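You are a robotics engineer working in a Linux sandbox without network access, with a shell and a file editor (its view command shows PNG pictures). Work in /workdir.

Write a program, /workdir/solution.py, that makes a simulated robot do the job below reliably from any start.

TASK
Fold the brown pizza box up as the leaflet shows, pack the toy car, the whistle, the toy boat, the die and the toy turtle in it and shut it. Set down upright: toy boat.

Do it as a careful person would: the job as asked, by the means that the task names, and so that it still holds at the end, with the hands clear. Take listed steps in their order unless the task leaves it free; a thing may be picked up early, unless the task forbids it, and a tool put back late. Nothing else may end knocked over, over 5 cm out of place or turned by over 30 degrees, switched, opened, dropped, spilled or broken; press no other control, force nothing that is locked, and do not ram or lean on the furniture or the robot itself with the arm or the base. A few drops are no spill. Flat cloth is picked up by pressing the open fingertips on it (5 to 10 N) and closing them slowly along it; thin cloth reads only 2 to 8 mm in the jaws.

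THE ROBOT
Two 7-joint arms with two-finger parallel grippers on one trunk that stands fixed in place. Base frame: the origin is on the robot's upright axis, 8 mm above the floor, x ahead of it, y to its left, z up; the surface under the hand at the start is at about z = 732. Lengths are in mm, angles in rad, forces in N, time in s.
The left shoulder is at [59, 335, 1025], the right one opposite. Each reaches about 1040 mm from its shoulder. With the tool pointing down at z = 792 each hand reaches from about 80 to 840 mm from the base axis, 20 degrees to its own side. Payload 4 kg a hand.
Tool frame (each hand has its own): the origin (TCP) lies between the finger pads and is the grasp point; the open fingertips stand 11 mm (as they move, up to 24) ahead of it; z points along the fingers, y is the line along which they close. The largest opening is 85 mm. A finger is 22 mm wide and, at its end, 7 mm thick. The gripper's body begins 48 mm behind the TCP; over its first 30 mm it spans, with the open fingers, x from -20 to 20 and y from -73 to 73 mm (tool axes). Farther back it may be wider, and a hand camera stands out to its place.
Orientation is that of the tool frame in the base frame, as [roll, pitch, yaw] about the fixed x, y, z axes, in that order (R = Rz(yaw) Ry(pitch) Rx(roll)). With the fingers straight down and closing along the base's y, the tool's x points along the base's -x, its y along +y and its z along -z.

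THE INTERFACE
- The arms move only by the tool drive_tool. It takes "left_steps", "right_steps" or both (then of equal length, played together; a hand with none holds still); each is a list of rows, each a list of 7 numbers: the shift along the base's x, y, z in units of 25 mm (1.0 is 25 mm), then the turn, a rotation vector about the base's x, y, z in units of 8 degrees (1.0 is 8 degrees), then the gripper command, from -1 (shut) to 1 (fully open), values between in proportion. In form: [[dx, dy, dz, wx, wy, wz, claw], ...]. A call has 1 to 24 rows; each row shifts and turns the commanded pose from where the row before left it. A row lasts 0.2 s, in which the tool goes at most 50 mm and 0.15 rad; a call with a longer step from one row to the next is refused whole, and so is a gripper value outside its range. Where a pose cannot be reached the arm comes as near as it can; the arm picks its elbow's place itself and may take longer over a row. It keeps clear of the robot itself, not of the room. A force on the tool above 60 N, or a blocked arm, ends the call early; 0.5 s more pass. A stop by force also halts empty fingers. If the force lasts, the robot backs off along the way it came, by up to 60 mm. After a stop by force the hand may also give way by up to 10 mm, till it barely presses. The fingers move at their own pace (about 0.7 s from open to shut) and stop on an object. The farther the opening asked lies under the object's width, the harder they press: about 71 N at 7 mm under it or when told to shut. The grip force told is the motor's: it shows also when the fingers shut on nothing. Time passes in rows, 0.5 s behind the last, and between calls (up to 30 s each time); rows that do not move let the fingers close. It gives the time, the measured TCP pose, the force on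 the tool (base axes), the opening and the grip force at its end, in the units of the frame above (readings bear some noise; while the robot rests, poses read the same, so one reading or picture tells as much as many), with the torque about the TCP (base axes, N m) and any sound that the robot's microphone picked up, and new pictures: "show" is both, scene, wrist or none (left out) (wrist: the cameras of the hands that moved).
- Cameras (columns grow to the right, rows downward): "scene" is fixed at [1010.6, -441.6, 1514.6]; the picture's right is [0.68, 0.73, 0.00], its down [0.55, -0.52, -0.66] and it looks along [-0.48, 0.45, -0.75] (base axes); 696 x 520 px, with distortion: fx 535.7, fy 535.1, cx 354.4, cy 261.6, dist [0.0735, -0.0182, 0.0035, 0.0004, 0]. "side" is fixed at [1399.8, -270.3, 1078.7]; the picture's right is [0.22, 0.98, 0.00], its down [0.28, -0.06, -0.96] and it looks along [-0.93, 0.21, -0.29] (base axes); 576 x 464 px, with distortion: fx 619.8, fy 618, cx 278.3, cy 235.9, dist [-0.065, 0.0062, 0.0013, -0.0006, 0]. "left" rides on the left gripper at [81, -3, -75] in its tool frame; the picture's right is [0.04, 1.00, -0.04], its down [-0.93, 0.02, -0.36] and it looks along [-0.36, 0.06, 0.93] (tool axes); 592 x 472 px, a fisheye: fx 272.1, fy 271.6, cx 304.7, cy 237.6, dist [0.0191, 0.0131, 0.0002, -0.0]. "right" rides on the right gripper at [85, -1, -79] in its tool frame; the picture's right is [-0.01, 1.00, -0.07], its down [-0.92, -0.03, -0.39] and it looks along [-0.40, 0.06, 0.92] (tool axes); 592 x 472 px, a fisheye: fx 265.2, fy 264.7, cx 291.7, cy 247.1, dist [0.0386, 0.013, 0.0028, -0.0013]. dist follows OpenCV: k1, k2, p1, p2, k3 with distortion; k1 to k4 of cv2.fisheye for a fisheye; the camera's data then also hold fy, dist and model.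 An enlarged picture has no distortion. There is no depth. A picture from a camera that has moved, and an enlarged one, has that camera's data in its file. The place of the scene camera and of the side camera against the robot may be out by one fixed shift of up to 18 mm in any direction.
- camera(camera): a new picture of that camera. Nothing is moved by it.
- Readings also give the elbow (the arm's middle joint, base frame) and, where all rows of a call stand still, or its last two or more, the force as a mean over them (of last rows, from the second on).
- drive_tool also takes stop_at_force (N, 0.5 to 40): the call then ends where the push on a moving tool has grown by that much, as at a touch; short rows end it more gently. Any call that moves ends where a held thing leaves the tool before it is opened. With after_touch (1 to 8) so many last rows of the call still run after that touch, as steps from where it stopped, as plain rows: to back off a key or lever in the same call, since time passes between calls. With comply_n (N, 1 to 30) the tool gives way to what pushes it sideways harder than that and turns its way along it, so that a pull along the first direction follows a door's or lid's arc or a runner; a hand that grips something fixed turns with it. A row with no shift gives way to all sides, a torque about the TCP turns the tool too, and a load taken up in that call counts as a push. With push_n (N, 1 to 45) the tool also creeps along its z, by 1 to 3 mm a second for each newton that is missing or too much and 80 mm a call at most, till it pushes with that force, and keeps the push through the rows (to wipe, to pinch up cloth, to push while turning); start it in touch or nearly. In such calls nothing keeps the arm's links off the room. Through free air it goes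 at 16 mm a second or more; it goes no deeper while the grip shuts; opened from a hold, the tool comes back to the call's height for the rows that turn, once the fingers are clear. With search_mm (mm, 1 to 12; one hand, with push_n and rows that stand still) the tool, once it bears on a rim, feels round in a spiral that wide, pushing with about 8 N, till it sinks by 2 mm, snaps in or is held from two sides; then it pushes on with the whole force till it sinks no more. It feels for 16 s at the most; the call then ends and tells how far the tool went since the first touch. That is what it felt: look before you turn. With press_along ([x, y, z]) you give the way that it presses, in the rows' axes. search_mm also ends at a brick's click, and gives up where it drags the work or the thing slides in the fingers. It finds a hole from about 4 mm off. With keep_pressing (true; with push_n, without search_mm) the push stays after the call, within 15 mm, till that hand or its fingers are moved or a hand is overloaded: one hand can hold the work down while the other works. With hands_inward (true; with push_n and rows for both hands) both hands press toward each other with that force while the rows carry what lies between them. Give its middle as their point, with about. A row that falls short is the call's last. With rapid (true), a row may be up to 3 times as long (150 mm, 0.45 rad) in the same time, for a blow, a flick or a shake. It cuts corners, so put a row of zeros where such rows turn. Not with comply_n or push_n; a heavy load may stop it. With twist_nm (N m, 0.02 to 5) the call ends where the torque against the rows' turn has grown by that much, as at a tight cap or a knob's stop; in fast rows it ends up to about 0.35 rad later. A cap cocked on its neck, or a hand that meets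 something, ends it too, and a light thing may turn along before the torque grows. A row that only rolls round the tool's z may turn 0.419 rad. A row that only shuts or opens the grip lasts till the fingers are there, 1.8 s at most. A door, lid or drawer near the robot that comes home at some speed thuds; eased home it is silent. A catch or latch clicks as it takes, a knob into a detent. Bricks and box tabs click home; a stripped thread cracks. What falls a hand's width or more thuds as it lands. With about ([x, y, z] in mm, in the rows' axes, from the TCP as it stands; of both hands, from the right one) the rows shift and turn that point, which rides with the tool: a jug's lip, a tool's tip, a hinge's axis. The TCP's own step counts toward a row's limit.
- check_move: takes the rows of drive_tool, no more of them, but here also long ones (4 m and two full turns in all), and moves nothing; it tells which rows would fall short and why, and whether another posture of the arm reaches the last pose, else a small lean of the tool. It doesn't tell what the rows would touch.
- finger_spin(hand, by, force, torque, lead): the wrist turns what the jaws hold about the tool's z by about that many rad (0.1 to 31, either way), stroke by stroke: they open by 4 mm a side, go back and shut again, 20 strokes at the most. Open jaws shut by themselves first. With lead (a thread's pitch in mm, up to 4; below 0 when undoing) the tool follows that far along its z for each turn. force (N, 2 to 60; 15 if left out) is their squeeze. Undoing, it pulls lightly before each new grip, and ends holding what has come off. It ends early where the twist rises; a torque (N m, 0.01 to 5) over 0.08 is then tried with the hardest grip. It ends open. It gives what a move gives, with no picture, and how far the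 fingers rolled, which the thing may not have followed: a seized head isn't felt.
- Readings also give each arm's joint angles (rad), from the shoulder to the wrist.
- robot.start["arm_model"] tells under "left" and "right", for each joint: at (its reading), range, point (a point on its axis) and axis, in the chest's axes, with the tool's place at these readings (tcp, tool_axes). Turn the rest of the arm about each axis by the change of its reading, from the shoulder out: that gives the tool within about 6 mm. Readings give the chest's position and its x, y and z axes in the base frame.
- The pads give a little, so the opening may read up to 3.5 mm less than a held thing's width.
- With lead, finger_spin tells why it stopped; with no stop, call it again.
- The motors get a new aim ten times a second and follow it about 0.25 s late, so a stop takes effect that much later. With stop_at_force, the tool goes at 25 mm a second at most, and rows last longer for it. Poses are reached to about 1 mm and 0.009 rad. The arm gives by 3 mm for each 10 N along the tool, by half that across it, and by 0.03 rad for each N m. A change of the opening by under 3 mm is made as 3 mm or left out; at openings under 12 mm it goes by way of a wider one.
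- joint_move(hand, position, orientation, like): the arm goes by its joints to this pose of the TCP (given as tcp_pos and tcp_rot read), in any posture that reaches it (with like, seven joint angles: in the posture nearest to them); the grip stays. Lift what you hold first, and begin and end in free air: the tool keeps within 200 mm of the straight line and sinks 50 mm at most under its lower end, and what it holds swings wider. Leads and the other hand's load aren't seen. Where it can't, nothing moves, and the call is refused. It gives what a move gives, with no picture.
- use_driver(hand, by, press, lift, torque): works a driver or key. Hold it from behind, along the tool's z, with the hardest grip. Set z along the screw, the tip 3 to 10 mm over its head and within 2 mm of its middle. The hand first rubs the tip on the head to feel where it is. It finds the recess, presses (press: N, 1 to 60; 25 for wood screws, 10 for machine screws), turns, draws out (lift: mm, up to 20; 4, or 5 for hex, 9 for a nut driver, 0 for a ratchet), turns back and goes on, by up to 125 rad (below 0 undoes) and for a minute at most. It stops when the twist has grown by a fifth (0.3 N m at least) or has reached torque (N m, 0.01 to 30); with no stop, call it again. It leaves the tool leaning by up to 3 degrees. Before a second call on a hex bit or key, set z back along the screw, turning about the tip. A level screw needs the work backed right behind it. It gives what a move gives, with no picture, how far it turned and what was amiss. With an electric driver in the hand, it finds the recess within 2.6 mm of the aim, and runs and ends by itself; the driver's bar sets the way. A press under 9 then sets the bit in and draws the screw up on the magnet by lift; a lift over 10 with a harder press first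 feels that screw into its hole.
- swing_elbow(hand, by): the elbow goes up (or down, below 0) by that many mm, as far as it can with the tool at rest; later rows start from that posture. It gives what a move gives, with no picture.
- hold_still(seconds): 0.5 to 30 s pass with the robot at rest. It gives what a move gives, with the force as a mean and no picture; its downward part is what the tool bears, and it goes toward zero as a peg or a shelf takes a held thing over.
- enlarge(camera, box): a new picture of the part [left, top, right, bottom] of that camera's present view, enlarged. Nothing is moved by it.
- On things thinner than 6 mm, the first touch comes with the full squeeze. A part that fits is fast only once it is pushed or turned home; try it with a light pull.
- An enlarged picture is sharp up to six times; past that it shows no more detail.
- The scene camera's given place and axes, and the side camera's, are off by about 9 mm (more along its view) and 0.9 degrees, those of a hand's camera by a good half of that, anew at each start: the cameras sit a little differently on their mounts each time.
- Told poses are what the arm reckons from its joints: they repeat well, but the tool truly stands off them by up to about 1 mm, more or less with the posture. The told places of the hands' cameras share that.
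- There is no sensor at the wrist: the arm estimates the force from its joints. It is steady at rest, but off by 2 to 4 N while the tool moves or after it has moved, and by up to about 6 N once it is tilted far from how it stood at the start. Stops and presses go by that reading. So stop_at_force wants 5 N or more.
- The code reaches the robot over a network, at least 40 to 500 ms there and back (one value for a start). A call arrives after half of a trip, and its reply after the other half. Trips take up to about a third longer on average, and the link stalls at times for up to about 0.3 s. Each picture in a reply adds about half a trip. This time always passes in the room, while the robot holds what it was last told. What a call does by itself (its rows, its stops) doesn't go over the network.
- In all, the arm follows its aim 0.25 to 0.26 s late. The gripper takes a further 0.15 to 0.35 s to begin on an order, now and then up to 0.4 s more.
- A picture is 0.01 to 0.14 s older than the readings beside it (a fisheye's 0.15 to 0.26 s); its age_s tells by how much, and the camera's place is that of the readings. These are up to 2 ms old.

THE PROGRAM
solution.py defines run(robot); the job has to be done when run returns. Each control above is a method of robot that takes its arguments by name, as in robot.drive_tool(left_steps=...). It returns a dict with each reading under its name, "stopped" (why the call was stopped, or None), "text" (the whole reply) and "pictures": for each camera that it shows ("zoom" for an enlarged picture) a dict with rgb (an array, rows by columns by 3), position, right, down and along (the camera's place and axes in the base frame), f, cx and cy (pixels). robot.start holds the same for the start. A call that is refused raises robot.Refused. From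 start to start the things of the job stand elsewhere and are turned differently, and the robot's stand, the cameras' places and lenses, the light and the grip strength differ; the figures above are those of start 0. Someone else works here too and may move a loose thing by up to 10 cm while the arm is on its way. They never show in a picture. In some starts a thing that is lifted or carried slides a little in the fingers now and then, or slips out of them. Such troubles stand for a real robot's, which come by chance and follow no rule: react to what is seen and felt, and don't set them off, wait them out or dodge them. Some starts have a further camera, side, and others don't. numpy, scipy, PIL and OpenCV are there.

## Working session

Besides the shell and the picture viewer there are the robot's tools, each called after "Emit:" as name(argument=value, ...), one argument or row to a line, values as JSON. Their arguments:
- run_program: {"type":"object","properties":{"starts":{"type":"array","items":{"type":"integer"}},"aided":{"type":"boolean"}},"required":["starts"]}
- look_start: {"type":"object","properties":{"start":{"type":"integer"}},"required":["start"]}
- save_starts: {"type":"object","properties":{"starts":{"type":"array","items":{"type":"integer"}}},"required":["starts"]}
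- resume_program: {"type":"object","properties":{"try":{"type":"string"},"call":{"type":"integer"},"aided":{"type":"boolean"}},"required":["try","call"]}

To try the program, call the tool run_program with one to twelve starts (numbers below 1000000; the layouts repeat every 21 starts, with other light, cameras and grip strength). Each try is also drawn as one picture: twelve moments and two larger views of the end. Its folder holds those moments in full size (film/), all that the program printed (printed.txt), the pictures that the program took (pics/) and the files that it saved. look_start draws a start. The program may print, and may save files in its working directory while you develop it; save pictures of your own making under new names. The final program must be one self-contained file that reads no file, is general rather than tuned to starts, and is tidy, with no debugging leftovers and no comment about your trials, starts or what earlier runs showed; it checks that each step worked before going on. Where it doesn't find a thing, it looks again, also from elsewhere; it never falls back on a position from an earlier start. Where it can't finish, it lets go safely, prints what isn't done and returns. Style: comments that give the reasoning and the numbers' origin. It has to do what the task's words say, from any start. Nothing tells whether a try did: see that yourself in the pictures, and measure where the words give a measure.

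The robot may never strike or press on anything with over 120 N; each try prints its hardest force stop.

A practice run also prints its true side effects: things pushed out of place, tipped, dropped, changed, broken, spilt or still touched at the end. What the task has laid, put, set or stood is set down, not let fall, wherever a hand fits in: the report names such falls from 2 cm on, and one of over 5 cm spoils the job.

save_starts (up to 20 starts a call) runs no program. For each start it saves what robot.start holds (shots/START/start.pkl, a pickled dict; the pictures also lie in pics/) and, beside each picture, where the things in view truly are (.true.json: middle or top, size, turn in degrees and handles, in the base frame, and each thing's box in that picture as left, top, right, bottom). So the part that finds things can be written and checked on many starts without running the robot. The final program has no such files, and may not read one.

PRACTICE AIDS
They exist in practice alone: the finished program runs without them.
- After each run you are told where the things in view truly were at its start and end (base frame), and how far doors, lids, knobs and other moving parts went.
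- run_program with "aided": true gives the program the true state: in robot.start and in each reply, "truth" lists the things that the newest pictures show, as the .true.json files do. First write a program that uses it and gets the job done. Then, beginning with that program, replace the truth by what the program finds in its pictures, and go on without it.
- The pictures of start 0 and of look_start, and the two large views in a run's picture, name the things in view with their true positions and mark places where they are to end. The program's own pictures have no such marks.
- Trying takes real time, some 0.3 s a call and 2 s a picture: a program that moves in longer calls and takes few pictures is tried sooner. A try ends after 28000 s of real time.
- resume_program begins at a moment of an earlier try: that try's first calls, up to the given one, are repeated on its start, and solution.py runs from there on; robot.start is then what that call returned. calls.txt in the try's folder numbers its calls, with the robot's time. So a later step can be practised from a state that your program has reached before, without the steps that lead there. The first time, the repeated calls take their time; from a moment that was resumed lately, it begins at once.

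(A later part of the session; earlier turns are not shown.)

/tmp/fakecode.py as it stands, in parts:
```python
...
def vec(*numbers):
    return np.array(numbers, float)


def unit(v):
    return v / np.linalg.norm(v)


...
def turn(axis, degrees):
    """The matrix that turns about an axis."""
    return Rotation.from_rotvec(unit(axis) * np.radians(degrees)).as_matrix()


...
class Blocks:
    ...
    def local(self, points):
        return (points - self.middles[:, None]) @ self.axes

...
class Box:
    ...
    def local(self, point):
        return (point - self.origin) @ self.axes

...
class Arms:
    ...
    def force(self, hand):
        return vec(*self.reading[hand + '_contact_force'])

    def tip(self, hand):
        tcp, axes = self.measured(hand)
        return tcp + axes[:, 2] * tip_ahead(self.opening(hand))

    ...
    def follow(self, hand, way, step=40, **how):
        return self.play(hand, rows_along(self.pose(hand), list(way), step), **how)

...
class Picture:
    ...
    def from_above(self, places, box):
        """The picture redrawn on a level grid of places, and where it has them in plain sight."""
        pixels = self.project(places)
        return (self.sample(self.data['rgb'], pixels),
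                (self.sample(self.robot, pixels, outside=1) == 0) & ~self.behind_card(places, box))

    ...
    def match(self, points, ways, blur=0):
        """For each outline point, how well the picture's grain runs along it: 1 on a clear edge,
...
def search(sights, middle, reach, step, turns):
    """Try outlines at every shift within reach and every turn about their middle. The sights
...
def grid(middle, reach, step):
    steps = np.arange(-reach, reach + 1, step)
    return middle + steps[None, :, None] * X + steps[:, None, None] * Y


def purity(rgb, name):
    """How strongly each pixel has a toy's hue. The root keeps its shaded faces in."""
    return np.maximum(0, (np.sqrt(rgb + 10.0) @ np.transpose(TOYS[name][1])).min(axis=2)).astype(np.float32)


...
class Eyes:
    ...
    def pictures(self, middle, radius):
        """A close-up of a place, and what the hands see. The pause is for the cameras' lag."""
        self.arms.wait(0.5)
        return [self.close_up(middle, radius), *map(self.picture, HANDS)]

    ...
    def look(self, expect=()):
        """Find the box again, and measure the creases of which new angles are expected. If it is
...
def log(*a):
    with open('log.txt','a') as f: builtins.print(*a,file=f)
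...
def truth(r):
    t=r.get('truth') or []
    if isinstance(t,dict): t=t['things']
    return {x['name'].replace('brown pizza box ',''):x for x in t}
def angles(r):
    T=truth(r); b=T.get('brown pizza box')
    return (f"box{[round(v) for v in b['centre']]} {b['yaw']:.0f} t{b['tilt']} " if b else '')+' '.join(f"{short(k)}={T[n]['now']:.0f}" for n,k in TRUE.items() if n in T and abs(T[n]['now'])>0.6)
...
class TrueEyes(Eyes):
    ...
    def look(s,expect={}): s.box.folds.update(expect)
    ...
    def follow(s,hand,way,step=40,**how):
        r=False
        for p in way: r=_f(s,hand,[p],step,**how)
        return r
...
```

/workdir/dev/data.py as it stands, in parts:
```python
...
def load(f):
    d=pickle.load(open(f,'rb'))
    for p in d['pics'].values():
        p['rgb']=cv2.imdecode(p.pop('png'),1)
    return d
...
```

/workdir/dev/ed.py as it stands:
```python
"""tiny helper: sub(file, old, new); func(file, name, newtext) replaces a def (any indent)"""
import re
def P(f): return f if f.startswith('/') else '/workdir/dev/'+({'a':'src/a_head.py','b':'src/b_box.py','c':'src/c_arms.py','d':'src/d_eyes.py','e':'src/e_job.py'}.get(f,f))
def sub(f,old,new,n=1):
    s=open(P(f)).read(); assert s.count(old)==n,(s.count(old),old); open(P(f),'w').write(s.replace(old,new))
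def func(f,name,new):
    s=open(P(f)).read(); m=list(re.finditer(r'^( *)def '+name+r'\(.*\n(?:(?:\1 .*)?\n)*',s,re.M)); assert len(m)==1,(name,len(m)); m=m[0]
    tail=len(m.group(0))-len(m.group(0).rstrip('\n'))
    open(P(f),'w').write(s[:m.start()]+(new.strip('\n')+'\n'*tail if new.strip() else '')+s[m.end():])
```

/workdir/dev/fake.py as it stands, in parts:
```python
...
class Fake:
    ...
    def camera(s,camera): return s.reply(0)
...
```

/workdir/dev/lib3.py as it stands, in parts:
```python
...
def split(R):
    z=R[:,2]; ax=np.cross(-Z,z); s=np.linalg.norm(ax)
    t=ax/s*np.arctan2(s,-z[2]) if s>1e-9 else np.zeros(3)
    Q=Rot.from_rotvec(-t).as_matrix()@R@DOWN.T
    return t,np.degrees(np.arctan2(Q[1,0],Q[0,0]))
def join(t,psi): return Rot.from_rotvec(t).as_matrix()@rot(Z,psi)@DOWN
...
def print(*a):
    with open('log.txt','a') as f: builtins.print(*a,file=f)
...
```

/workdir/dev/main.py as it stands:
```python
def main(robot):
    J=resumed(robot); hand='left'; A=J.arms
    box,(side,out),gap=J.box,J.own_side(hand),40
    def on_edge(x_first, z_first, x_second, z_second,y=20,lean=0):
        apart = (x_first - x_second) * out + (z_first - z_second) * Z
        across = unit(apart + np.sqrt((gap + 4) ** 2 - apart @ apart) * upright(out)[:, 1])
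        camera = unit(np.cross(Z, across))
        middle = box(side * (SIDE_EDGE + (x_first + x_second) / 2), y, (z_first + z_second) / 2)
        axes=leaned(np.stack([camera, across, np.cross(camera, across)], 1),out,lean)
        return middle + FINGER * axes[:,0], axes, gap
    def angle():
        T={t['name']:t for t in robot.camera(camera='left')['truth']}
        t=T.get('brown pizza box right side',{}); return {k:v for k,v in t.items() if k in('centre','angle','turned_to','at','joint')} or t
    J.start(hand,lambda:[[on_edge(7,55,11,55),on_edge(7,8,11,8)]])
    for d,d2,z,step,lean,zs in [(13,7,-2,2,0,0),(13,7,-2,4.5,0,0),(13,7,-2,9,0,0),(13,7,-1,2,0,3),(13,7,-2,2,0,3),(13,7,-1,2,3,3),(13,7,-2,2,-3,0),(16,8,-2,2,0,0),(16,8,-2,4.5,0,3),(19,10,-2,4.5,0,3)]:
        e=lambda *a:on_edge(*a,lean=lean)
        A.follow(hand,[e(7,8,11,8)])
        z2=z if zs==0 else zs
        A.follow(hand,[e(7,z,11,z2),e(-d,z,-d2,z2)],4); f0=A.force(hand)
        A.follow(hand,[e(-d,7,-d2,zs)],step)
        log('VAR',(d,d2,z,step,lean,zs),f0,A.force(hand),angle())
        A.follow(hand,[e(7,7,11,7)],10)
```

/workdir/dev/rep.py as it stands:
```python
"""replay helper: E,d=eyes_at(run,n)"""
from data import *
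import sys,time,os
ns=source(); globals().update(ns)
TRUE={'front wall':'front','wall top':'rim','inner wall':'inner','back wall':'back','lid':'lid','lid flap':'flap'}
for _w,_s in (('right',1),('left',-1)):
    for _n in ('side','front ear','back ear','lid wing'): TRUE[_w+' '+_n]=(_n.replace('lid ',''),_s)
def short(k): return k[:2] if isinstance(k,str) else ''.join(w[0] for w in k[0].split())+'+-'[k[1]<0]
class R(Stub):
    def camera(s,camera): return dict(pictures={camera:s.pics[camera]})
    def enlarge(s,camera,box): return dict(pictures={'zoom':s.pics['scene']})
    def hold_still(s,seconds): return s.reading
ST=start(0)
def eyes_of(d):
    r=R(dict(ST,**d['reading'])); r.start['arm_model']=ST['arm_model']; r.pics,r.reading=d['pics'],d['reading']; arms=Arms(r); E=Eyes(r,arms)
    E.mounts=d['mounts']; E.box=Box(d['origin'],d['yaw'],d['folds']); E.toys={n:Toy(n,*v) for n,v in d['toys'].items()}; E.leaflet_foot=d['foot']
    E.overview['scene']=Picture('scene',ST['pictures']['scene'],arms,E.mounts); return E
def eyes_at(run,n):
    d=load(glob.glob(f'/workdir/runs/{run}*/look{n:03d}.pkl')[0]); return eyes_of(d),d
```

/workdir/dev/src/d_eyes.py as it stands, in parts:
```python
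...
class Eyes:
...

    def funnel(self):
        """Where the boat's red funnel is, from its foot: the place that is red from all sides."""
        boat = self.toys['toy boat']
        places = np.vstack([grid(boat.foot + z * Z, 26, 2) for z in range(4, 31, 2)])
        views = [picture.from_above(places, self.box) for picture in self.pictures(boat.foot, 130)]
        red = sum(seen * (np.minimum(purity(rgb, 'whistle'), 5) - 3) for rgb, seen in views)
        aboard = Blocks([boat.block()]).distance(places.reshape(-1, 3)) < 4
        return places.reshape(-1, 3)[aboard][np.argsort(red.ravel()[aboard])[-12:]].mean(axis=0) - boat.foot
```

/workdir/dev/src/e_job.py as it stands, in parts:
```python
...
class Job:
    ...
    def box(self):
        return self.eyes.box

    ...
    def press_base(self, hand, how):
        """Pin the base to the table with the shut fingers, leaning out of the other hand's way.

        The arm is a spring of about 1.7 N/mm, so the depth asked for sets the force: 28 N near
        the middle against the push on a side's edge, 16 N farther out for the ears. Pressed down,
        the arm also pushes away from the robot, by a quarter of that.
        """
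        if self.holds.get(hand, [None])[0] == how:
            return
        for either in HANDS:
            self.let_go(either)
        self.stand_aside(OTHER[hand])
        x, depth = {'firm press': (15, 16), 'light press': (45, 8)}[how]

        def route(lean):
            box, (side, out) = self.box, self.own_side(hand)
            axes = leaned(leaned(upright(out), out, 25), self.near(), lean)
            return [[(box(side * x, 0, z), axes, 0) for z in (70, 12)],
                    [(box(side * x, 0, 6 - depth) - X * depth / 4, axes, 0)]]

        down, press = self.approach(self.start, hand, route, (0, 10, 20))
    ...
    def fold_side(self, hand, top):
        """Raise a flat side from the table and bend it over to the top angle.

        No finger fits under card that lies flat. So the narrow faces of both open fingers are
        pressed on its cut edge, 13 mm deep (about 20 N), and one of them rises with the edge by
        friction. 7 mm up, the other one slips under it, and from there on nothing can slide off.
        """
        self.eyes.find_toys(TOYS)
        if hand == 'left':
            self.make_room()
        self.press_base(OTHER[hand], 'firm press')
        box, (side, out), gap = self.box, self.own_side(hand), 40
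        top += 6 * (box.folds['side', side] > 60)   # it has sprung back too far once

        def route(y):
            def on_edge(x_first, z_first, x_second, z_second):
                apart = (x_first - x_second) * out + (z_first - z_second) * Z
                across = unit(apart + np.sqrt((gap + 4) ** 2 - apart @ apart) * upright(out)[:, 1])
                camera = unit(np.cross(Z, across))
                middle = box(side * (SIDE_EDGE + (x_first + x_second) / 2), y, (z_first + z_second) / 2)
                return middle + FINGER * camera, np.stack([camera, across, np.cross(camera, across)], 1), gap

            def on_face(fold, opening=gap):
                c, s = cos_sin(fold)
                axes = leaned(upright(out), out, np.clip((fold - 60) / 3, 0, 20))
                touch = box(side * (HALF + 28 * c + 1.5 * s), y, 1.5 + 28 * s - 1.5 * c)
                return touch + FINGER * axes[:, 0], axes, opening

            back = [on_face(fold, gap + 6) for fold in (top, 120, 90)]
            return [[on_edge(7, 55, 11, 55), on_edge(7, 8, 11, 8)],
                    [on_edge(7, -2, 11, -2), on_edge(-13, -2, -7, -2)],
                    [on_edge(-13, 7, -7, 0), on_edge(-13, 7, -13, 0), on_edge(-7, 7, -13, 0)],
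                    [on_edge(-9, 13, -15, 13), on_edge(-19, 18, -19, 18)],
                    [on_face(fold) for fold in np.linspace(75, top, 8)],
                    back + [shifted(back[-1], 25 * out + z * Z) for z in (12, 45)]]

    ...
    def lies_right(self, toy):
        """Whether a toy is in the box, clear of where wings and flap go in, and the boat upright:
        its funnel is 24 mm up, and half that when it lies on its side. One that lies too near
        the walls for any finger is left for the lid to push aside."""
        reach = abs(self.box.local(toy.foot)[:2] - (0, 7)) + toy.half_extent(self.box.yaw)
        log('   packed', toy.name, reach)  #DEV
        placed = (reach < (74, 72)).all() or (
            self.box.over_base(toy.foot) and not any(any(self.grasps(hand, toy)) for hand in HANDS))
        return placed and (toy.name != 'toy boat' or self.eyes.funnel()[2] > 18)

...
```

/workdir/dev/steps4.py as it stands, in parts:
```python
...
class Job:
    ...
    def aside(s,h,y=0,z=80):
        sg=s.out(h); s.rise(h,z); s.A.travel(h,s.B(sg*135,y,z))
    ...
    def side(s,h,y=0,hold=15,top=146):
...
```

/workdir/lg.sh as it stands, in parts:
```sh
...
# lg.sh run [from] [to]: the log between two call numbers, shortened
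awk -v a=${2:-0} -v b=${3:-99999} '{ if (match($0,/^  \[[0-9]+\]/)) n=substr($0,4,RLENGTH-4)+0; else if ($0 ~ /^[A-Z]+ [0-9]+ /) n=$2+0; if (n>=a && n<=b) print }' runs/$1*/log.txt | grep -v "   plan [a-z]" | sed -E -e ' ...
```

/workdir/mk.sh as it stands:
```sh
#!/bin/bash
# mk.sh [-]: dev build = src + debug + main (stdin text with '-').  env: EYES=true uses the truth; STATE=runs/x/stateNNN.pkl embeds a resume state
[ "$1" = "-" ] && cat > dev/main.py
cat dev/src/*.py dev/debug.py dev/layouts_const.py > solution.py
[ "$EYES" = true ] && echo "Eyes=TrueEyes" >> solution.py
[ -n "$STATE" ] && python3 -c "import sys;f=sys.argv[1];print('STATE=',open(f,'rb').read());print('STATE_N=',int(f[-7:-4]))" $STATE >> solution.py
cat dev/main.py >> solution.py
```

```bash
cd /workdir; python3 - <<'E'
import json
for t in json.load(open('shots/7/pics/000_scene.true.json'))['things']:
    if 'side' in t['name']: print(t)
E
grep -n "def truth\|def true_" -A8 dev/debug.py | cut -c1-220 | head -30
```

```text
{'name': 'brown pizza box inside', 'top': [534.0, -118.0, 736.0], 'size': [136.0, 126.0], 'yaw': 89.0}
{'name': 'brown pizza box left side', 'centre': [534.0, -220.0, 735.0], 'moves': 'turns', 'axis': [-1.0, 0.02, 0.0], 'pivot': [535.0, -200.0, 735.0], 'now': 0.0, 'shut_open': [90.0, 0.0], 'box': [261, 290, 320, 378]}
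12:def truth(r):
13-    t=r.get('truth') or []
14-    if isinstance(t,dict): t=t['things']
15-    return {x['name'].replace('brown pizza box ',''):x for x in t}
16-def angles(r):
17-    T=truth(r); b=T.get('brown pizza box')
18-    return (f"box{[round(v) for v in b['centre']]} {b['yaw']:.0f} t{b['tilt']} " if b else '')+' '.join(f"{short(k)}={T[n]['now']:.0f}" for n,k in TRUE.items() if n in T and abs(T[n]['now'])>0.6)
19-def caller():
20-    f=sys._getframe(2)
```

```bash
cd /workdir; python3 - <<'E'
import re
s=open('dev/main.py').read()
s=re.sub(r"    def angle\(\):\n.*\n.*\n","    def angle():\n        r=robot.camera(camera='left'); return angles(r),'right side' in truth(r)\n",s)
open('dev/main.py','w').write(s)
E
STATE=runs/063_start2023/state082.pkl ./mk.sh; cp dev/main.py dev/exp_pry.py
```

```text
(no output)
```

Emit:
resume_program(
  try="063_start2023",
  call=82,
  aided=true,
)

```text
start 2023: the program ran to its end; ended at 204 s after 51 calls; force stops 0; side effects: toy box is still touched; picture: runs/064_start2023/film.png
truly, at the start (base frame, mm): brown pizza box middle [536.0, -118.0, 735.0], turned 89.0 degrees; toy car middle [539.0, 28.0, 744.0], turned -7.0 degrees; brown pizza box inside top [534.0, -118.0, 736.0], turned 89.0 degrees; whistle middle [324.0, 18.0, 742.0], turned -63.0 degrees; toy boat middle [410.0, 49.0, 746.0], turned 158.0 degrees; die middle [618.0, 20.0, 745.0], turned -96.0 degrees; toy turtle middle [841.0, -7.0, 742.0], turned -39.0 degrees; box leaflet middle [617.0, 192.0, 866.0], turned -3.0 degrees; brown pizza box left back ear middle [433.0, -218.0, 735.0], turned to 0.0 degrees (shut 90.0, open 0.0); brown pizza box left side middle [534.0, -220.0, 735.0], turned to 0.0 degrees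 (shut 90.0, open 0.0); folded orange t-shirt middle [490.0, 439.0, 764.0], turned 88.0 degrees; brown pizza box back wall middle [434.0, -116.0, 735.0], turned to -0.0 degrees (shut 90.0, open 0.0); brown pizza box left lid wing middle [333.0, -207.0, 735.0], turned to 0.0 degrees (shut 90.0, open 0.0); brown pizza box left front ear middle [638.0, -222.0, 735.0], turned to -0.0 degrees (shut 90.0, open 0.0); folded orange t-shirt middle [480.0, 435.0, 743.0], turned 86.0 degrees; brown pizza box lid middle [337.0, -115.0, 735.0], turned to 0.0 degrees (shut 90.0, open 0.0)
truly, at the end (base frame, mm): brown pizza box middle [513.0, -144.0, 735.0], turned 97.0 degrees; toy car middle [539.0, 28.0, 744.0], turned -7.0 degrees; brown pizza box inside top [511.0, -144.0, 736.0], turned 97.0 degrees; whistle middle [324.0, 18.0, 742.0], turned -63.0 degrees; toy boat middle [410.0, 49.0, 746.0], turned 158.0 degrees; die middle [618.0, 20.0, 745.0], turned -96.0 degrees; toy turtle middle [841.0, -7.0, 742.0], turned -39.0 degrees; brown pizza box right side middle [500.0, -43.0, 735.0], turned to 0.7 degrees (shut 90.0, open 0.0); brown pizza box left side middle [524.0, -226.0, 755.0], turned to 86.7 degrees (shut 90.0, open 0.0); brown pizza box right back ear middle [399.0, -56.0, 735.0], turned to 0.0 degrees (shut 90.0, open 0.0); brown pizza box back wall middle [412.0, -157.0, 735.0], turned to 0.0 degrees (shut 90.0, open 0.0); brown pizza box front wall middle [614.0, -131.0, 735.0], turned to 0.1 degrees (shut 90.0, open 0.0); brown pizza box left back ear middle [424.0, -244.0, 755.0], turned to -12.6 degrees (shut 90.0, open 0.0); brown pizza box left front ear middle [627.0, -218.0, 755.0], turned to -12.6 degrees (shut 90.0, open 0.0); brown pizza box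 right front ear middle [603.0, -29.0, 735.0], turned to 0.1 degrees (shut 90.0, open 0.0); brown pizza box wall top middle [638.0, -128.0, 735.0], turned to -0.0 degrees (shut 90.0, open 0.0)
truly, parts that move: brown pizza box left back ear turns from 90 (shut) to 0 (open) degrees: 0 at the start, -27.9 to 0 on the way, -12.6 at the end; brown pizza box left side turns from 90 (shut) to 0 (open) degrees: 0 at the start, 0 to 146.2 on the way, 86.7 at the end; brown pizza box back wall turns from 90 (shut) to 0 (open) degrees: -0 at the start, -0 to -0 on the way, 0 at the end; brown pizza box left lid wing turns from 90 (shut) to 0 (open) degrees: 0 at the start, 0 to 0 on the way, 0 at the end; brown pizza box left front ear turns from 90 (shut) to 0 (open) degrees: -0 at the start, -27.9 to -0 on the way, -12.6 at the end; brown pizza box lid turns from 90 (shut) to 0 (open) degrees: 0 at the start, 0 to 0 on the way, -0 at the end; brown pizza box front wall turns from 90 (shut) to 0 (open) degrees: -0 at the start, -0 to 0.1 on the way, 0.1 at the end; brown pizza box wall top turns from 90 (shut) to 0 (open) degrees: 0 at the start, 0 to 0 on the way, -0 at the end
```

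```bash
cd /workdir; grep "VAR\|STUCK" runs/064*/log.txt | cut -c1-200
```

```text
VAR (13, 7, -2, 2, 0, 0) [-4.7 18.   9.1] [-2.7 15.6  6.1] ('box[512, -141, 735] 97 t0 s+=8 s-=87 fe-=-13 be-=-13', True)
VAR (13, 7, -2, 4.5, 0, 0) [-3.7 17.2  9.4] [-2.3 15.3  6.3] ('box[512, -141, 735] 97 t0 s+=9 s-=87 fe-=-13 be-=-13', True)
VAR (13, 7, -2, 9, 0, 0) [-5.3 17.5 10.8] [-1.1 16.3  5.7] ('box[513, -141, 735] 97 t0 s+=9 s-=87 fe-=-13 be-=-13', True)
VAR (13, 7, -1, 2, 0, 3) [-1.1 15.4  4.9] [-0.5 13.   0.7] ('box[513, -142, 735] 97 t0 s+=6 s-=87 fe-=-13 be-=-13', True)
VAR (13, 7, -2, 2, 0, 3) [ 0.2 16.1  5.5] [ 0.3 13.9  1.6] ('box[513, -142, 735] 97 t0 s+=6 s-=87 fe-=-13 be-=-13', True)
VAR (13, 7, -1, 2, 3, 3) [-0.6 16.5  4.2] [ 1.4 14.3  0.7] ('box[513, -142, 735] 97 t0 s+=5 s-=87 fe-=-13 be-=-13', True)
VAR (13, 7, -2, 2, -3, 0) [-3.4 15.9  9.8] [-1.8 14.8  6.9] ('box[513, -142, 735] 97 t0 s+=9 s-=87 fe-=-13 be-=-13', True)
VAR (16, 8, -2, 2, 0, 0) [-4.6 19.3  9.5] [-2.4 18.8  7.1] ('box[513, -143, 735] 97 t0 s+=10 s-=87 fe-=-13 be-=-13', True)
VAR (16, 8, -2, 4.5, 0, 3) [ 0.2 18.   5.6] [-0.2 16.   1.1] ('box[513, -143, 735] 97 t0 s+=6 s-=87 fe-=-13 be-=-13', True)
VAR (19, 10, -2, 4.5, 0, 3) [ 1.4 20.6  4.1] [ 0.9 18.4  1.4] ('box[513, -144, 735] 97 t0 s+=6 s-=87 fe-=-13 be-=-13', True)
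```

```bash
cd /workdir; python3 - <<'E'
s=open('dev/exp_pry.py').read()
s=s[:s.index("    for d,d2")]+'''    V=[(13,7,[(-13,7,-7,0),(-13,7,-13,0),(-7,7,-13,0)]),
       (13,7,[(-13,7,-7,0),(-13,7,-13,0)]),
       (13,7,[(-13,9,-7,2),(-13,9,-13,2),(-7,9,-13,2)]),
       (13,7,[(-13,7,-7,0),(-13,7,-16,0)]),
       (13,7,[(-13,7,-7,0),(-14,7,-16,0),(-10,7,-16,0)]),
       (16,9,[(-16,7,-9,0),(-16,7,-16,0),(-10,7,-16,0)]),
       (16,9,[(-16,9,-9,2),(-16,9,-16,2),(-10,9,-16,2)]),
       (13,7,[(-13,7,-7,0),(-13,7,-13,0),(-7,7,-13,0)])]
    for d,d2,way in V:
        e=on_edge
        A.follow(hand,[e(7,7,11,7)],10)
        A.follow(hand,[e(7,-2,11,-2),e(-d,-2,-d2,-2)],4); f0=A.force(hand)
        A.follow(hand,[e(*p) for p in way],2)
        log('VAR',way,A.force(hand),angle()[0][22:30])
    for t in (.2,.4,.6,.8,1):
        p=vec(-7,7,-13,0)*(1-t)+vec(-9,13,-15,13)*t
        A.follow(hand,[e(*p)],3); log('VAR',p,A.force(hand),angle()[0][22:30])
    A.follow(hand,[e(-19,18,-19,18)],3); log('VAR',A.force(hand),angle()[0][22:30])
'''
open('dev/main.py','w').write(s)
E
STATE=runs/063_start2023/state082.pkl ./mk.sh
```

```text
(no output)
```

Emit:
resume_program(
  try="063_start2023",
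  call=82,
  aided=true,
)

```text
start 2023: the program ran to its end; ended at 202 s after 45 calls; force stops 0; side effects: toy box is still touched; picture: runs/065_start2023/film.png
truly, at the start (base frame, mm): brown pizza box middle [536.0, -118.0, 735.0], turned 89.0 degrees; toy car middle [539.0, 28.0, 744.0], turned -7.0 degrees; brown pizza box inside top [534.0, -118.0, 736.0], turned 89.0 degrees; whistle middle [324.0, 18.0, 742.0], turned -63.0 degrees; toy boat middle [410.0, 49.0, 746.0], turned 158.0 degrees; die middle [618.0, 20.0, 745.0], turned -96.0 degrees; toy turtle middle [841.0, -7.0, 742.0], turned -39.0 degrees; box leaflet middle [617.0, 192.0, 866.0], turned -3.0 degrees; brown pizza box left back ear middle [433.0, -218.0, 735.0], turned to 0.0 degrees (shut 90.0, open 0.0); brown pizza box left side middle [534.0, -220.0, 735.0], turned to 0.0 degrees (shut 90.0, open 0.0); folded orange t-shirt middle [490.0, 439.0, 764.0], turned 88.0 degrees; brown pizza box back wall middle [434.0, -116.0, 735.0], turned to -0.0 degrees (shut 90.0, open 0.0); brown pizza box left lid wing middle [333.0, -207.0, 735.0], turned to 0.0 degrees (shut 90.0, open 0.0); brown pizza box left front ear middle [638.0, -222.0, 735.0], turned to -0.0 degrees (shut 90.0, open 0.0); folded orange t-shirt middle [480.0, 435.0, 743.0], turned 86.0 degrees; brown pizza box lid middle [337.0, -115.0, 735.0], turned to 0.0 degrees (shut 90.0, open 0.0)
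truly, at the end (base frame, mm): brown pizza box middle [513.0, -146.0, 735.0], turned 99.0 degrees; toy car middle [539.0, 28.0, 744.0], turned -7.0 degrees; brown pizza box inside top [511.0, -147.0, 736.0], turned 99.0 degrees; whistle middle [324.0, 18.0, 742.0], turned -63.0 degrees; toy boat middle [410.0, 49.0, 746.0], turned 158.0 degrees; die middle [618.0, 20.0, 745.0], turned -96.0 degrees; toy turtle middle [841.0, -7.0, 742.0], turned -39.0 degrees; brown pizza box right side middle [497.0, -45.0, 735.0], turned to 0.0 degrees (shut 90.0, open 0.0); brown pizza box left side middle [526.0, -228.0, 755.0], turned to 86.7 degrees (shut 90.0, open 0.0); brown pizza box right back ear middle [397.0, -61.0, 735.0], turned to 0.0 degrees (shut 90.0, open 0.0); brown pizza box front wall middle [614.0, -131.0, 735.0], turned to 0.1 degrees (shut 90.0, open 0.0); brown pizza box back wall middle [412.0, -162.0, 735.0], turned to 0.0 degrees (shut 90.0, open 0.0); brown pizza box left back ear middle [427.0, -248.0, 755.0], turned to -12.6 degrees (shut 90.0, open 0.0); brown pizza box left front ear middle [629.0, -218.0, 755.0], turned to -12.6 degrees (shut 90.0, open 0.0); brown pizza box right front ear middle [600.0, -30.0, 735.0], turned to 0.1 degrees (shut 90.0, open 0.0); brown pizza box wall top middle [638.0, -127.0, 735.0], turned to -0.0 degrees (shut 90.0, open 0.0)
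truly, parts that move: brown pizza box left back ear turns from 90 (shut) to 0 (open) degrees: 0 at the start, -12.6 to 0 on the way, -12.6 at the end; brown pizza box left side turns from 90 (shut) to 0 (open) degrees: 0 at the start, 0 to 86.8 on the way, 86.7 at the end; brown pizza box back wall turns from 90 (shut) to 0 (open) degrees: -0 at the start, -0 to -0 on the way, 0 at the end; brown pizza box left lid wing turns from 90 (shut) to 0 (open) degrees: 0 at the start, 0 to 0 on the way, 0 at the end; brown pizza box left front ear turns from 90 (shut) to 0 (open) degrees: -0 at the start, -12.6 to -0 on the way, -12.6 at the end; brown pizza box lid turns from 90 (shut) to 0 (open) degrees: 0 at the start, 0 to 0 on the way, 0 at the end; brown pizza box front wall turns from 90 (shut) to 0 (open) degrees: 0.1 at the start, 0.1 to 0.1 on the way, 0.1 at the end; brown pizza box right side turns from 90 (shut) to 0 (open) degrees: 0 at the start, 0 to 8.3 on the way, 0 at the end
```

```bash
cd /workdir; grep "VAR\|STUCK" runs/065*/log.txt | cut -c1-200
```

```text
VAR [(-13, 7, -7, 0), (-13, 7, -13, 0), (-7, 7, -13, 0)] [-3.  13.4  6.1]  t0 s-=8
VAR [(-13, 7, -7, 0), (-13, 7, -13, 0)] [-2.1 13.7  5. ]  t0 s-=8
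VAR [(-13, 9, -7, 2), (-13, 9, -13, 2), (-7, 9, -13, 2)] [-2.6 12.9  5.3]  t0 s-=8
VAR [(-13, 7, -7, 0), (-13, 7, -16, 0)] [-2.5 14.9  8.4]  t0 s-=8
VAR [(-13, 7, -7, 0), (-14, 7, -16, 0), (-10, 7, -16, 0)] [-3.3 15.2  5.1]  t0 s-=8
VAR [(-16, 7, -9, 0), (-16, 7, -16, 0), (-10, 7, -16, 0)] [-2.8 14.4  6.6]  t0 s+=7
VAR [(-16, 9, -9, 2), (-16, 9, -16, 2), (-10, 9, -16, 2)] [-0.9 14.4  3.3]  t0 s+=8
VAR [(-13, 7, -7, 0), (-13, 7, -13, 0), (-7, 7, -13, 0)] [-2.3 11.6  4.8]  t0 s-=8
VAR [ -7.4   8.2 -13.4   2.6] [-1.4 12.4  0.1]  t0 s-=8
VAR [ -7.8   9.4 -13.8   5.2] [-1.7 10.3 -2. ]  t0 s+=2
VAR [ -8.2  10.6 -14.2   7.8] [ 0.2  8.7 -1.9]  t0 s+=6
VAR [ -8.6  11.8 -14.6  10.4] [-1.   9.6 -2.5]  t0 s+=8
VAR [ -9.  13. -15.  13.] [-0.7  1.5 -1.2]  t0 s-=8
VAR [-1.1  1.6 -1.2]  t0 s-=8
```

```bash
cd /workdir; python3 - <<'E'
s=open('dev/exp_pry.py').read()
s=s[:s.index("    for d,d2")].replace("middle = box(","middle = J.box(")+'''    e=on_edge
    for new,d in [(1,13),(0,16),(1,11),(2,11),(1,9),(2,9),(0,13),(1,16)]:
        A.follow(hand,[e(7,7,11,7)],10); J.eyes.look()
        if new:
            A.follow(hand,[e(7,-3,13,-3)],4); z=J.box.local(A.tip(hand))[2]
            A.follow(hand,[e(7,z-.5,13,z-.5),e(-d,z-.5,6-d,z-.5)],4); f0=A.force(hand)
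            way=[(-d,z+8,6-d,z+1),(-d,z+8,-d,z+1),(6-d,z+8,-d,z+1)] if new==1 else [(-d,z+8,6-d,z+1),(-d,z+8,-d-3,z+1)]
        else:
            z=0; A.follow(hand,[e(7,-2,11,-2),e(-d,-2,6-d,-2)],4); f0=A.force(hand)
            way=[(-d,7,6-d,0),(-d,7,-d,0),(6-d,7,-d,0)]
        A.follow(hand,[e(*p) for p in way],2)
        log('VAR',new,d,round(z,1),f0,A.force(hand),angle()[0][3:32])
    A.follow(hand,[e(4-d,z+13,-2-d,z+13),e(-5-d,z+18,-5-d,z+18)],3); log('VAR',A.force(hand),angle()[0][3:32])
'''
open('dev/main.py','w').write(s)
E
STATE=runs/063_start2023/state082.pkl ./mk.sh
```

```text
(no output)
```

Emit:
resume_program(
  try="063_start2023",
  call=82,
  aided=true,
)

```text
start 2023: the program ran to its end; ended at 221 s after 73 calls; force stops 0; side effects: toy box is still touched; toy box right side is still touched; picture: runs/066_start2023/film.png
truly, at the start (base frame, mm): brown pizza box middle [536.0, -118.0, 735.0], turned 89.0 degrees; toy car middle [539.0, 28.0, 744.0], turned -7.0 degrees; brown pizza box inside top [534.0, -118.0, 736.0], turned 89.0 degrees; whistle middle [324.0, 18.0, 742.0], turned -63.0 degrees; toy boat middle [410.0, 49.0, 746.0], turned 158.0 degrees; die middle [618.0, 20.0, 745.0], turned -96.0 degrees; toy turtle middle [841.0, -7.0, 742.0], turned -39.0 degrees; box leaflet middle [617.0, 192.0, 866.0], turned -3.0 degrees; brown pizza box left back ear middle [433.0, -218.0, 735.0], turned to 0.0 degrees (shut 90.0, open 0.0); brown pizza box left side middle [534.0, -220.0, 735.0], turned to 0.0 degrees (shut 90.0, open 0.0); folded orange t-shirt middle [490.0, 439.0, 764.0], turned 88.0 degrees; brown pizza box back wall middle [434.0, -116.0, 735.0], turned to -0.0 degrees (shut 90.0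, open 0.0); brown pizza box left lid wing middle [333.0, -207.0, 735.0], turned to 0.0 degrees (shut 90.0, open 0.0); brown pizza box left front ear middle [638.0, -222.0, 735.0], turned to -0.0 degrees (shut 90.0, open 0.0); folded orange t-shirt middle [480.0, 435.0, 743.0], turned 86.0 degrees; brown pizza box lid middle [337.0, -115.0, 735.0], turned to 0.0 degrees (shut 90.0, open 0.0)
truly, at the end (base frame, mm): brown pizza box middle [514.0, -148.0, 735.0], turned 99.0 degrees; toy car middle [539.0, 28.0, 744.0], turned -7.0 degrees; brown pizza box inside top [512.0, -148.0, 736.0], turned 99.0 degrees; whistle middle [324.0, 18.0, 742.0], turned -63.0 degrees; toy boat middle [410.0, 49.0, 746.0], turned 158.0 degrees; die middle [618.0, 20.0, 745.0], turned -96.0 degrees; toy turtle middle [841.0, -7.0, 742.0], turned -39.0 degrees; brown pizza box right side middle [498.0, -51.0, 747.0], turned to 37.9 degrees (shut 90.0, open 0.0); brown pizza box left side middle [527.0, -229.0, 755.0], turned to 86.7 degrees (shut 90.0, open 0.0); brown pizza box right back ear middle [398.0, -68.0, 747.0], turned to 0.2 degrees (shut 90.0, open 0.0); brown pizza box back wall middle [413.0, -164.0, 735.0], turned to 0.0 degrees (shut 90.0, open 0.0); brown pizza box front wall middle [615.0, -131.0, 735.0], turned to 0.1 degrees (shut 90.0, open 0.0); brown pizza box left back ear middle [428.0, -250.0, 755.0], turned to -12.6 degrees (shut 90.0, open 0.0); brown pizza box left front ear middle [630.0, -218.0, 755.0], turned to -12.6 degrees (shut 90.0, open 0.0); brown pizza box right front ear middle [601.0, -35.0, 747.0], turned to 0.1 degrees (shut 90.0, open 0.0); brown pizza box wall top middle [638.0, -128.0, 735.0], turned to -0.0 degrees (shut 90.0, open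 0.0)
truly, parts that move: brown pizza box left back ear turns from 90 (shut) to 0 (open) degrees: 0 at the start, -12.6 to 0 on the way, -12.6 at the end; brown pizza box left side turns from 90 (shut) to 0 (open) degrees: 0 at the start, 0 to 86.8 on the way, 86.7 at the end; brown pizza box back wall turns from 90 (shut) to 0 (open) degrees: -0 at the start, -0 to -0 on the way, 0 at the end; brown pizza box left lid wing turns from 90 (shut) to 0 (open) degrees: 0 at the start, 0 to 0 on the way, 0 at the end; brown pizza box left front ear turns from 90 (shut) to 0 (open) degrees: -0 at the start, -12.6 to -0 on the way, -12.6 at the end; brown pizza box lid turns from 90 (shut) to 0 (open) degrees: 0 at the start, 0 to 0 on the way, 0 at the end; brown pizza box front wall turns from 90 (shut) to 0 (open) degrees: 0.1 at the start, 0.1 to 0.1 on the way, 0.1 at the end; brown pizza box right side turns from 90 (shut) to 0 (open) degrees: 0 at the start, 0 to 37.9 on the way, 37.9 at the end
```

```bash
cd /workdir; grep "VAR\|STUCK" runs/066*/log.txt | cut -c1-200
```

```text
VAR 1 13 1.0 [-4.1 17.2  7.1] [-2.8 14.1  3.4] [513, -142, 735] 97 t0 s+=3 s
VAR 0 16 0 [-4.7 20.1 10. ] [-4.3 17.4  5.8] [513, -143, 735] 97 t0 s+=8 s
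VAR 1 11 1.1 [-3.1 12.9  3.2] [-1.8 11.9  2.3] [513, -143, 735] 98 t0 s-=87 
VAR 2 11 1.0 [-2.4 15.2  3.1] [-2.6 15.9  4.4] [513, -144, 735] 98 t0 s-=87 
VAR 1 9 1.0 [-2.6 11.6  1.5] [-3.4 10.4  2.5] [513, -144, 735] 98 t0 s-=87 
VAR 2 9 1.0 [-1.6 12.4  2.8] [-3.  15.2  4.8] [513, -145, 735] 98 t0 s-=87 
VAR 0 13 0 [-4.  19.3 10. ] [-2.2 15.   5.4] [513, -145, 735] 98 t0 s+=8 s
VAR 1 16 1.0 [-4.4 20.4  5.7] [-4.  18.8  4.2] [514, -146, 735] 99 t0 s+=10 
VAR [-4.4 14.9  3.3] [514, -148, 735] 99 t0 s+=38 
```

```bash
cd /workdir/dev; export OMP_NUM_THREADS=1; python3 - <<'E'
from ed import *
sub('e','''        pressed on its cut edge, 13 mm deep (about 20 N), and one of them rises with the edge by
        friction. 7 mm up, the other one slips under it, and from there on nothing can slide off.
''','''        pressed on its cut edge, 15 mm deep (about 18 N) or on a second go 18, and one of them rises
        with the edge by friction. 7 mm up the other one takes over, with its tip well below the edge.
''')
sub('e','''        top += 6 * (box.folds['side', side] > 60)   # it has sprung back too far once
''','''        top += 6 * (box.folds['side', side] > 60)   # it has sprung back too far once
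        deep = -18 if self.again else -15
''')
sub('e','''                    [on_edge(7, -2, 11, -2), on_edge(-13, -2, -7, -2)],
                    [on_edge(-13, 7, -7, 0), on_edge(-13, 7, -13, 0), on_edge(-7, 7, -13, 0)],
                    [on_edge(-9, 13, -15, 13), on_edge(-19, 18, -19, 18)],
''','''                    [on_edge(7, -2, 11, -2), on_edge(deep, -2, deep + 6, -2)],
                    [on_edge(deep, 7, deep + 6, 0), on_edge(deep, 7, deep, 0), on_edge(deep + 6, 7, deep, 0)],
                    [on_edge(deep + 4, 13, deep - 2, 13), on_edge(deep - 5, 18, deep - 5, 18)],
''')
sub('e',"{'firm press': (15, 16),","{'firm press': (15, 18),")
sub('e',"sets the force: 28 N near","sets the force: 31 N near")
E
cat > t20.py <<'E'
from rep import *
import re
for f in sorted(glob.glob('/workdir/runs/06[23]_*/log.txt')):
  run=f.split('/')[3]; o=run[-4:]
  for n in re.findall(r'FUNNEL (\d+)',open(f).read()):
    E,d=eyes_at(run,int(n)); b=E.toys['toy boat']; R=[]
    for p in E.pictures(b.foot,130):
        v=[]
        for off in (0,):
            pl=b.foot+25*Z+(grid(0*Z,16,1)[12:-12]+off*Y)@turn(Z,b.yaw).T; rgb,seen=p.from_above(pl,E.box); pu=purity(rgb,'whistle')*seen
        R.append((unit(p.eye-b.foot)[2]*seen.mean(),p.camera[0],pu.max(),pu.max(0).argmax()-16))
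    o+=' | '+' '.join('%.2f%s %.1f@%d'%r for r in sorted(R)[::-1][:2])
  print(o)
E
python3 t20.py
```

```text
1995 | 1.00r 6.0@-10 0.79s 7.2@-7 | 0.99r 5.0@-10 0.79s 7.0@-7
1997 | 0.91l 7.8@-12 0.78s 7.5@-7 | 0.99r 5.5@-11 0.00s 0.0@-16 | 0.90r 7.0@-13 0.35s 0.2@13
1998 | 1.00r 7.0@-10 0.62s 6.4@-15 | 0.99r 5.9@-9 0.62s 7.7@-10
2006 | 0.99r 7.3@-10 0.70l 1.7@-12
2007 | 0.90r 6.9@-8 0.68s 6.3@-13 | 0.99r 4.2@-9 0.69s 6.3@-14
2009 | 0.96l 7.7@-9 0.69s 7.3@-15 | 0.97r 3.8@-10 0.69s 7.4@-9
2012 | 0.98r 6.7@-10 0.78s 7.3@-10 | 0.96r 3.5@-10 0.78s 7.2@-9 | 0.89r 7.1@-10 0.69l 0.6@-12
2013 | 0.89r 6.9@-11 0.75s 8.5@-12 | 0.99r 5.5@-10 0.72s 7.8@-11
1997 | 0.91l 7.9@-15 0.78s 7.4@-7 | 0.99r 5.4@-11 0.00s 0.0@-16 | 0.90r 7.4@-10 0.54s 0.1@14 | 0.51s 7.0@-12 0.00r 0.0@-16
2006 | 0.98r 6.8@-9 0.83s 6.4@-12 | 0.97r 5.2@-10 0.83s 6.2@-12
2013 | 0.89r 6.7@-11 0.75s 8.3@-11 | 1.00r 4.7@-9 0.73s 7.8@-10
2017 | 0.91r 6.1@-11 0.86s 7.5@-12 | 1.00r 5.5@-11 0.86s 7.3@-13
2020 | 0.90r 8.3@-10 0.00s 0.0@-16 | 0.90r 7.8@-6 0.78s 7.8@-8 | 0.97r 5.8@-11 0.00s 0.0@-16
2022 | 0.90r 6.9@-12 0.73s 6.1@-13 | 1.00r 4.4@-10 0.73s 6.1@-14
2023 | 0.90r 6.4@-9 0.78s 7.2@-8 | 0.99r 2.2@-10 0.78s 7.3@-11
2024 | 0.93l 5.4@-9 0.72s 5.8@-8 | 0.97r 3.9@-10 0.72s 5.8@-11
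2025 | 0.90l 6.9@-9 0.75s 6.0@-12 | 0.97r 4.1@-10 0.75s 6.0@-12 | 0.90r 6.3@-10 0.75s 6.5@-13
2026 | 0.91r 6.4@-11 0.65s 6.5@-12 | 0.99r 4.7@-10 0.65s 6.3@-13
2028 | 0.88r 7.3@-9 0.73s 6.6@-5 | 1.00r 6.0@-10 0.73s 6.6@-6
2029 | 0.73l 6.5@-8 0.68s 5.8@-12 | 0.97r 3.1@-9 0.68s 5.7@-11 | 0.95r 5.5@-11 0.68l 0.9@-12
```

```bash
cd /workdir/dev; python3 - <<'E'
from ed import *
func('d','funnel','''
    def funnel(self):
        """How far the boat's red funnel lies to the left of its keel, seen from as steeply above
        as can be. Red farther out counts for less, as it may be the whistle's."""
        boat = self.toys['toy boat']
        aboard = grid(25 * Z, 18, 1)
        places = boat.foot + aboard @ turn(Z, boat.yaw).T
        views = [(unit(picture.eye - boat.foot)[2], *picture.from_above(places, self.box))
                 for picture in self.pictures(boat.foot, 130)]
        _, rgb, seen = max(views, key=lambda view: view[0] * view[2][10:-10].mean())
        red = np.minimum(purity(rgb, 'whistle'), 3) * seen - abs(aboard[..., 1]) / 8
        return aboard.reshape(-1, 3)[red.argmax(), 1] if red.max() > 0.5 else np.inf
''')
sub('e','''        its funnel is 24 mm up, and half that when it lies on its side. One that lies too near
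        the walls for any finger is left for the lid to push aside."""''','''        on its side, it would have its funnel some 13 mm off its middle. A toy that lies too near
        the walls for any finger is left for the lid to push aside."""''')
sub('e',"self.eyes.funnel()[2] > 18","abs(self.eyes.funnel()) < 6")
E
grep -n -i funnel debug.py | cut -c1-200
cat > t20.py <<'E'
from rep import *
import re
for f in sorted(glob.glob('/workdir/runs/0[456]*/log.txt')):
  run=f.split('/')[3]; o=[]
  for n in re.findall(r'FUNNEL (\d+)',open(f).read()):
    try: E,d=eyes_at(run,int(n))
    except Exception: continue
    o.append('%.0f'%E.funnel())
  if o: print(run[-4:]+':'+','.join(o),end=' ')
E
OMP_NUM_THREADS=1 python3 t20.py; echo; cd ..; grep -n "pinch_wing<\|RETRY pinch\|w-=" runs/063_start1997/log.txt | grep -v " plan" | sed -E 's/oF \[[^]]*\] //; s/ +/ /g; s/ (s|fe|be)[+-]=(8[89]|9[01])//g' | sed -n 8,44p | cut -c1-150
```

```text
111:for _n,_t,_r in (('first_look','first',box_report),('keep_view','view',box_report),('calibrate','cal',lambda s,r,*a:box_report(s,r,0)+toy_report(s,0)),('look','look',box_report),('find_toys','toys
139:    def funnel(s): return vec(0,0,24)
1016:0,0 1021:0,0 1028:0,0 1032:0,0 1036:0,0 1039:0,0 1009:0,0 1012:0,0 1013:0,0 1014:0,0 1017:0,0 1019:0,0 2000:0,0 2010:0,0 2011:0,0 2014:0,0 2015:0,0 1995:0,0 1997:0,0,0 1998:0,0 2006:0 2007:0,0 2009:0,0 2012:0,0,0 2013:0,0 1997:0,0,0,0 2006:0,0 2013:0,0 2017:0,0 2020:0,0,0 2022:0,0 2023:0,0 2024:0,0 2025:0,0,0 2026:0,0 2028:0,0 2029:0,0,0 
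203: [274] pinch_wing<square_wing r [-80.5 84.7 156.1] err [-2.1 1.7 -0.1] F [ 1.2 -0.1 -1.3] g 44.8 
204: [275] pinch_wing<square_wing r [-65.5 78.5 153.6] err [-2.9 0.4 1.4] F [-2.1 -1. 0.1] g 14.7 
205: [276] pinch_wing<square_wing r [-65.1 78.9 153.9] err [-2.5 0.8 1.7] F [-2.4 -0.4 0.8] g 12.5 
206: [279] pinch_wing<square_wing r [-130.4 237.3 119.5] err [-1.9 1.2 0.6] F [ 1.1 0.4 -0.3] g 48.3 
209:LOOK 285 493s cpu4 [586.8 -80.7 737.1] 90.6 ag[46. 41.] ba=42 w-=86 
210:RETRY pinch_wing ('right',) it did not come out right 
217:LOOK 293 509s cpu2 [587.5 -80.7 737.1] 90.4 ag[64.] ba=41 w-=86 
223: [303] pinch_wing<square_wing r [-128.5 233.7 121.3] err [-0. -0.1 -0.7] F [-0.7 -1.2 0.5] g 45.4 
225: [304] pinch_wing<square_wing r [-78.1 82.7 155.9] err [ 0.2 -0.4 -0.3] F [-0.8 -1.1 -0.9] g 45.4 
226: [305] pinch_wing<square_wing r [-63.6 78.2 153.2] err [-0.9 0.1 1. ] F [-2.5 -0.7 1.1] g 13.4 
227: [306] pinch_wing<square_wing r [-63. 77.7 152.5] err [-0.3 -0.4 0.3] F [-3.3 -0.3 2.2] g 9.9 
228: [309] pinch_wing<square_wing r [-127.8 233.8 121.5] err [ 0.7 -0.1 -0.5] F [-0.6 -0.3 -1. ] g 48.3 
231:LOOK 315 554s cpu2 [586.6 -81.3 737.1] 90.1 ag[54.] ba=40 w-=70 
232:RETRY pinch_wing ('right',) it did not come out right 
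239:LOOK 325 569s cpu1 [587.4 -81. 737.1] 90.3 ag[63.] ba=42 w-=94 
```

```bash
cd /workdir; sed -i 's/def funnel(s): return vec(0,0,24)/def funnel(s): return 0/' dev/debug.py; sed -n 111p dev/debug.py | cut -c200-; python3 - <<'E'
import glob,re
for f in sorted(glob.glob('runs/06[23]_*/log.txt')):
    o=[];g=[]
    for l in open(f):
        if re.match(r'  \[\d+\] pinch_wing<',l): g.append((float(re.search(r' g (\S+)',l).group(1)),re.search(r'err \[([^]]*)\]',l).group(1).split(),l.split()[2]))
        m=re.search(r' w[+-]=(\d+)',l)
        if l.startswith('LOOK') and m and g:
            if len(g)>=5: o.append(f"{g[-2][2]} {g[-3][0]}>{g[-2][0]} x{g[-2][1][0]} ={m.group(1)}")
            g=[]
    print(f[14:18],' | '.join(o))
E
```

```text
oy_report),('funnel','funnel',lambda s,r:r)): watched(_n,_t,_r)
1995 l 12.8>8.0 x1.4 =94 | r 12.4>4.8 x-2.2 =92
1997 l 13.4>11.5 x0.1 =88 | r 14.4>12.2 x-1.8 =86 | l 13.4>10.2 x1.4 =92 | l 14.1>10.2 x1.7 =94 | r 13.4>10.2 x-0.4 =78
1998 l 13.6>9.9 x2. =94 | r 14.5>10.7 x-3.6 =88 | l 13.3>9.9 x0.4 =94 | r 13.6>9.6 x-0.9 =94
2006 l 12.4>7.6 x1.2 =96 | r 12.8>8.0 x-2.3 =92
2007 l 12.4>7.2 x1.8 =94 | r 15.9>6.8 x-2. =94
2009 l 14.0>9.4 x1.8 =84 | r 14.7>9.1 x-0.7 =88
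2012 l 14.4>12.0 x3. =84 | l 14.1>10.1 x2.9 =92 | r 14.4>10.4 x-0.6 =92
2013 l 12.8>8.0 x2.8 =92 | r 13.1>8.3 x-2.5 =90
1997 l 14.4>11.5 x0.8 =88 | r 14.7>12.5 x-2.5 =86 | r 13.4>9.9 x-0.3 =70
2006 l 12.4>7.6 x1.3 =94 | r 12.4>8.0 x-2.2 =94
2013 l 12.5>9.0 x2.7 =94 | r 13.1>9.0 x-0.4 =92
2017 l 6.0>9.2 x1.3 =88 | r 13.5>9.5 x-2.1 =94
2020 l 13.1>9.5 x2.5 =90 | r 12.8>8.8 x-1.1 =94
2022 l 12.7>8.4 x2.7 =94 | r 12.5>5.3 x-1.3 =94
2023 l 12.9>10.0 x2.5 =92 | r 13.3>8.1 x-2.5 =92
2024 l 12.7>8.4 x1. =96 | r 12.3>8.4 x-0.4 =94
2025 l 13.3>9.4 x1.9 =88 | r 12.9>8.4 x-0.5 =92
2026 l 13.7>10.4 x1. =90 | r 14.0>10.4 x-2.4 =88
2028 l 12.7>8.7 x1.4 =92 | r 12.7>8.1 x-0.2 =92
2029 l 11.9>6.9 x0.2 =96 | r 12.9>8.2 x-0.9 =94
```

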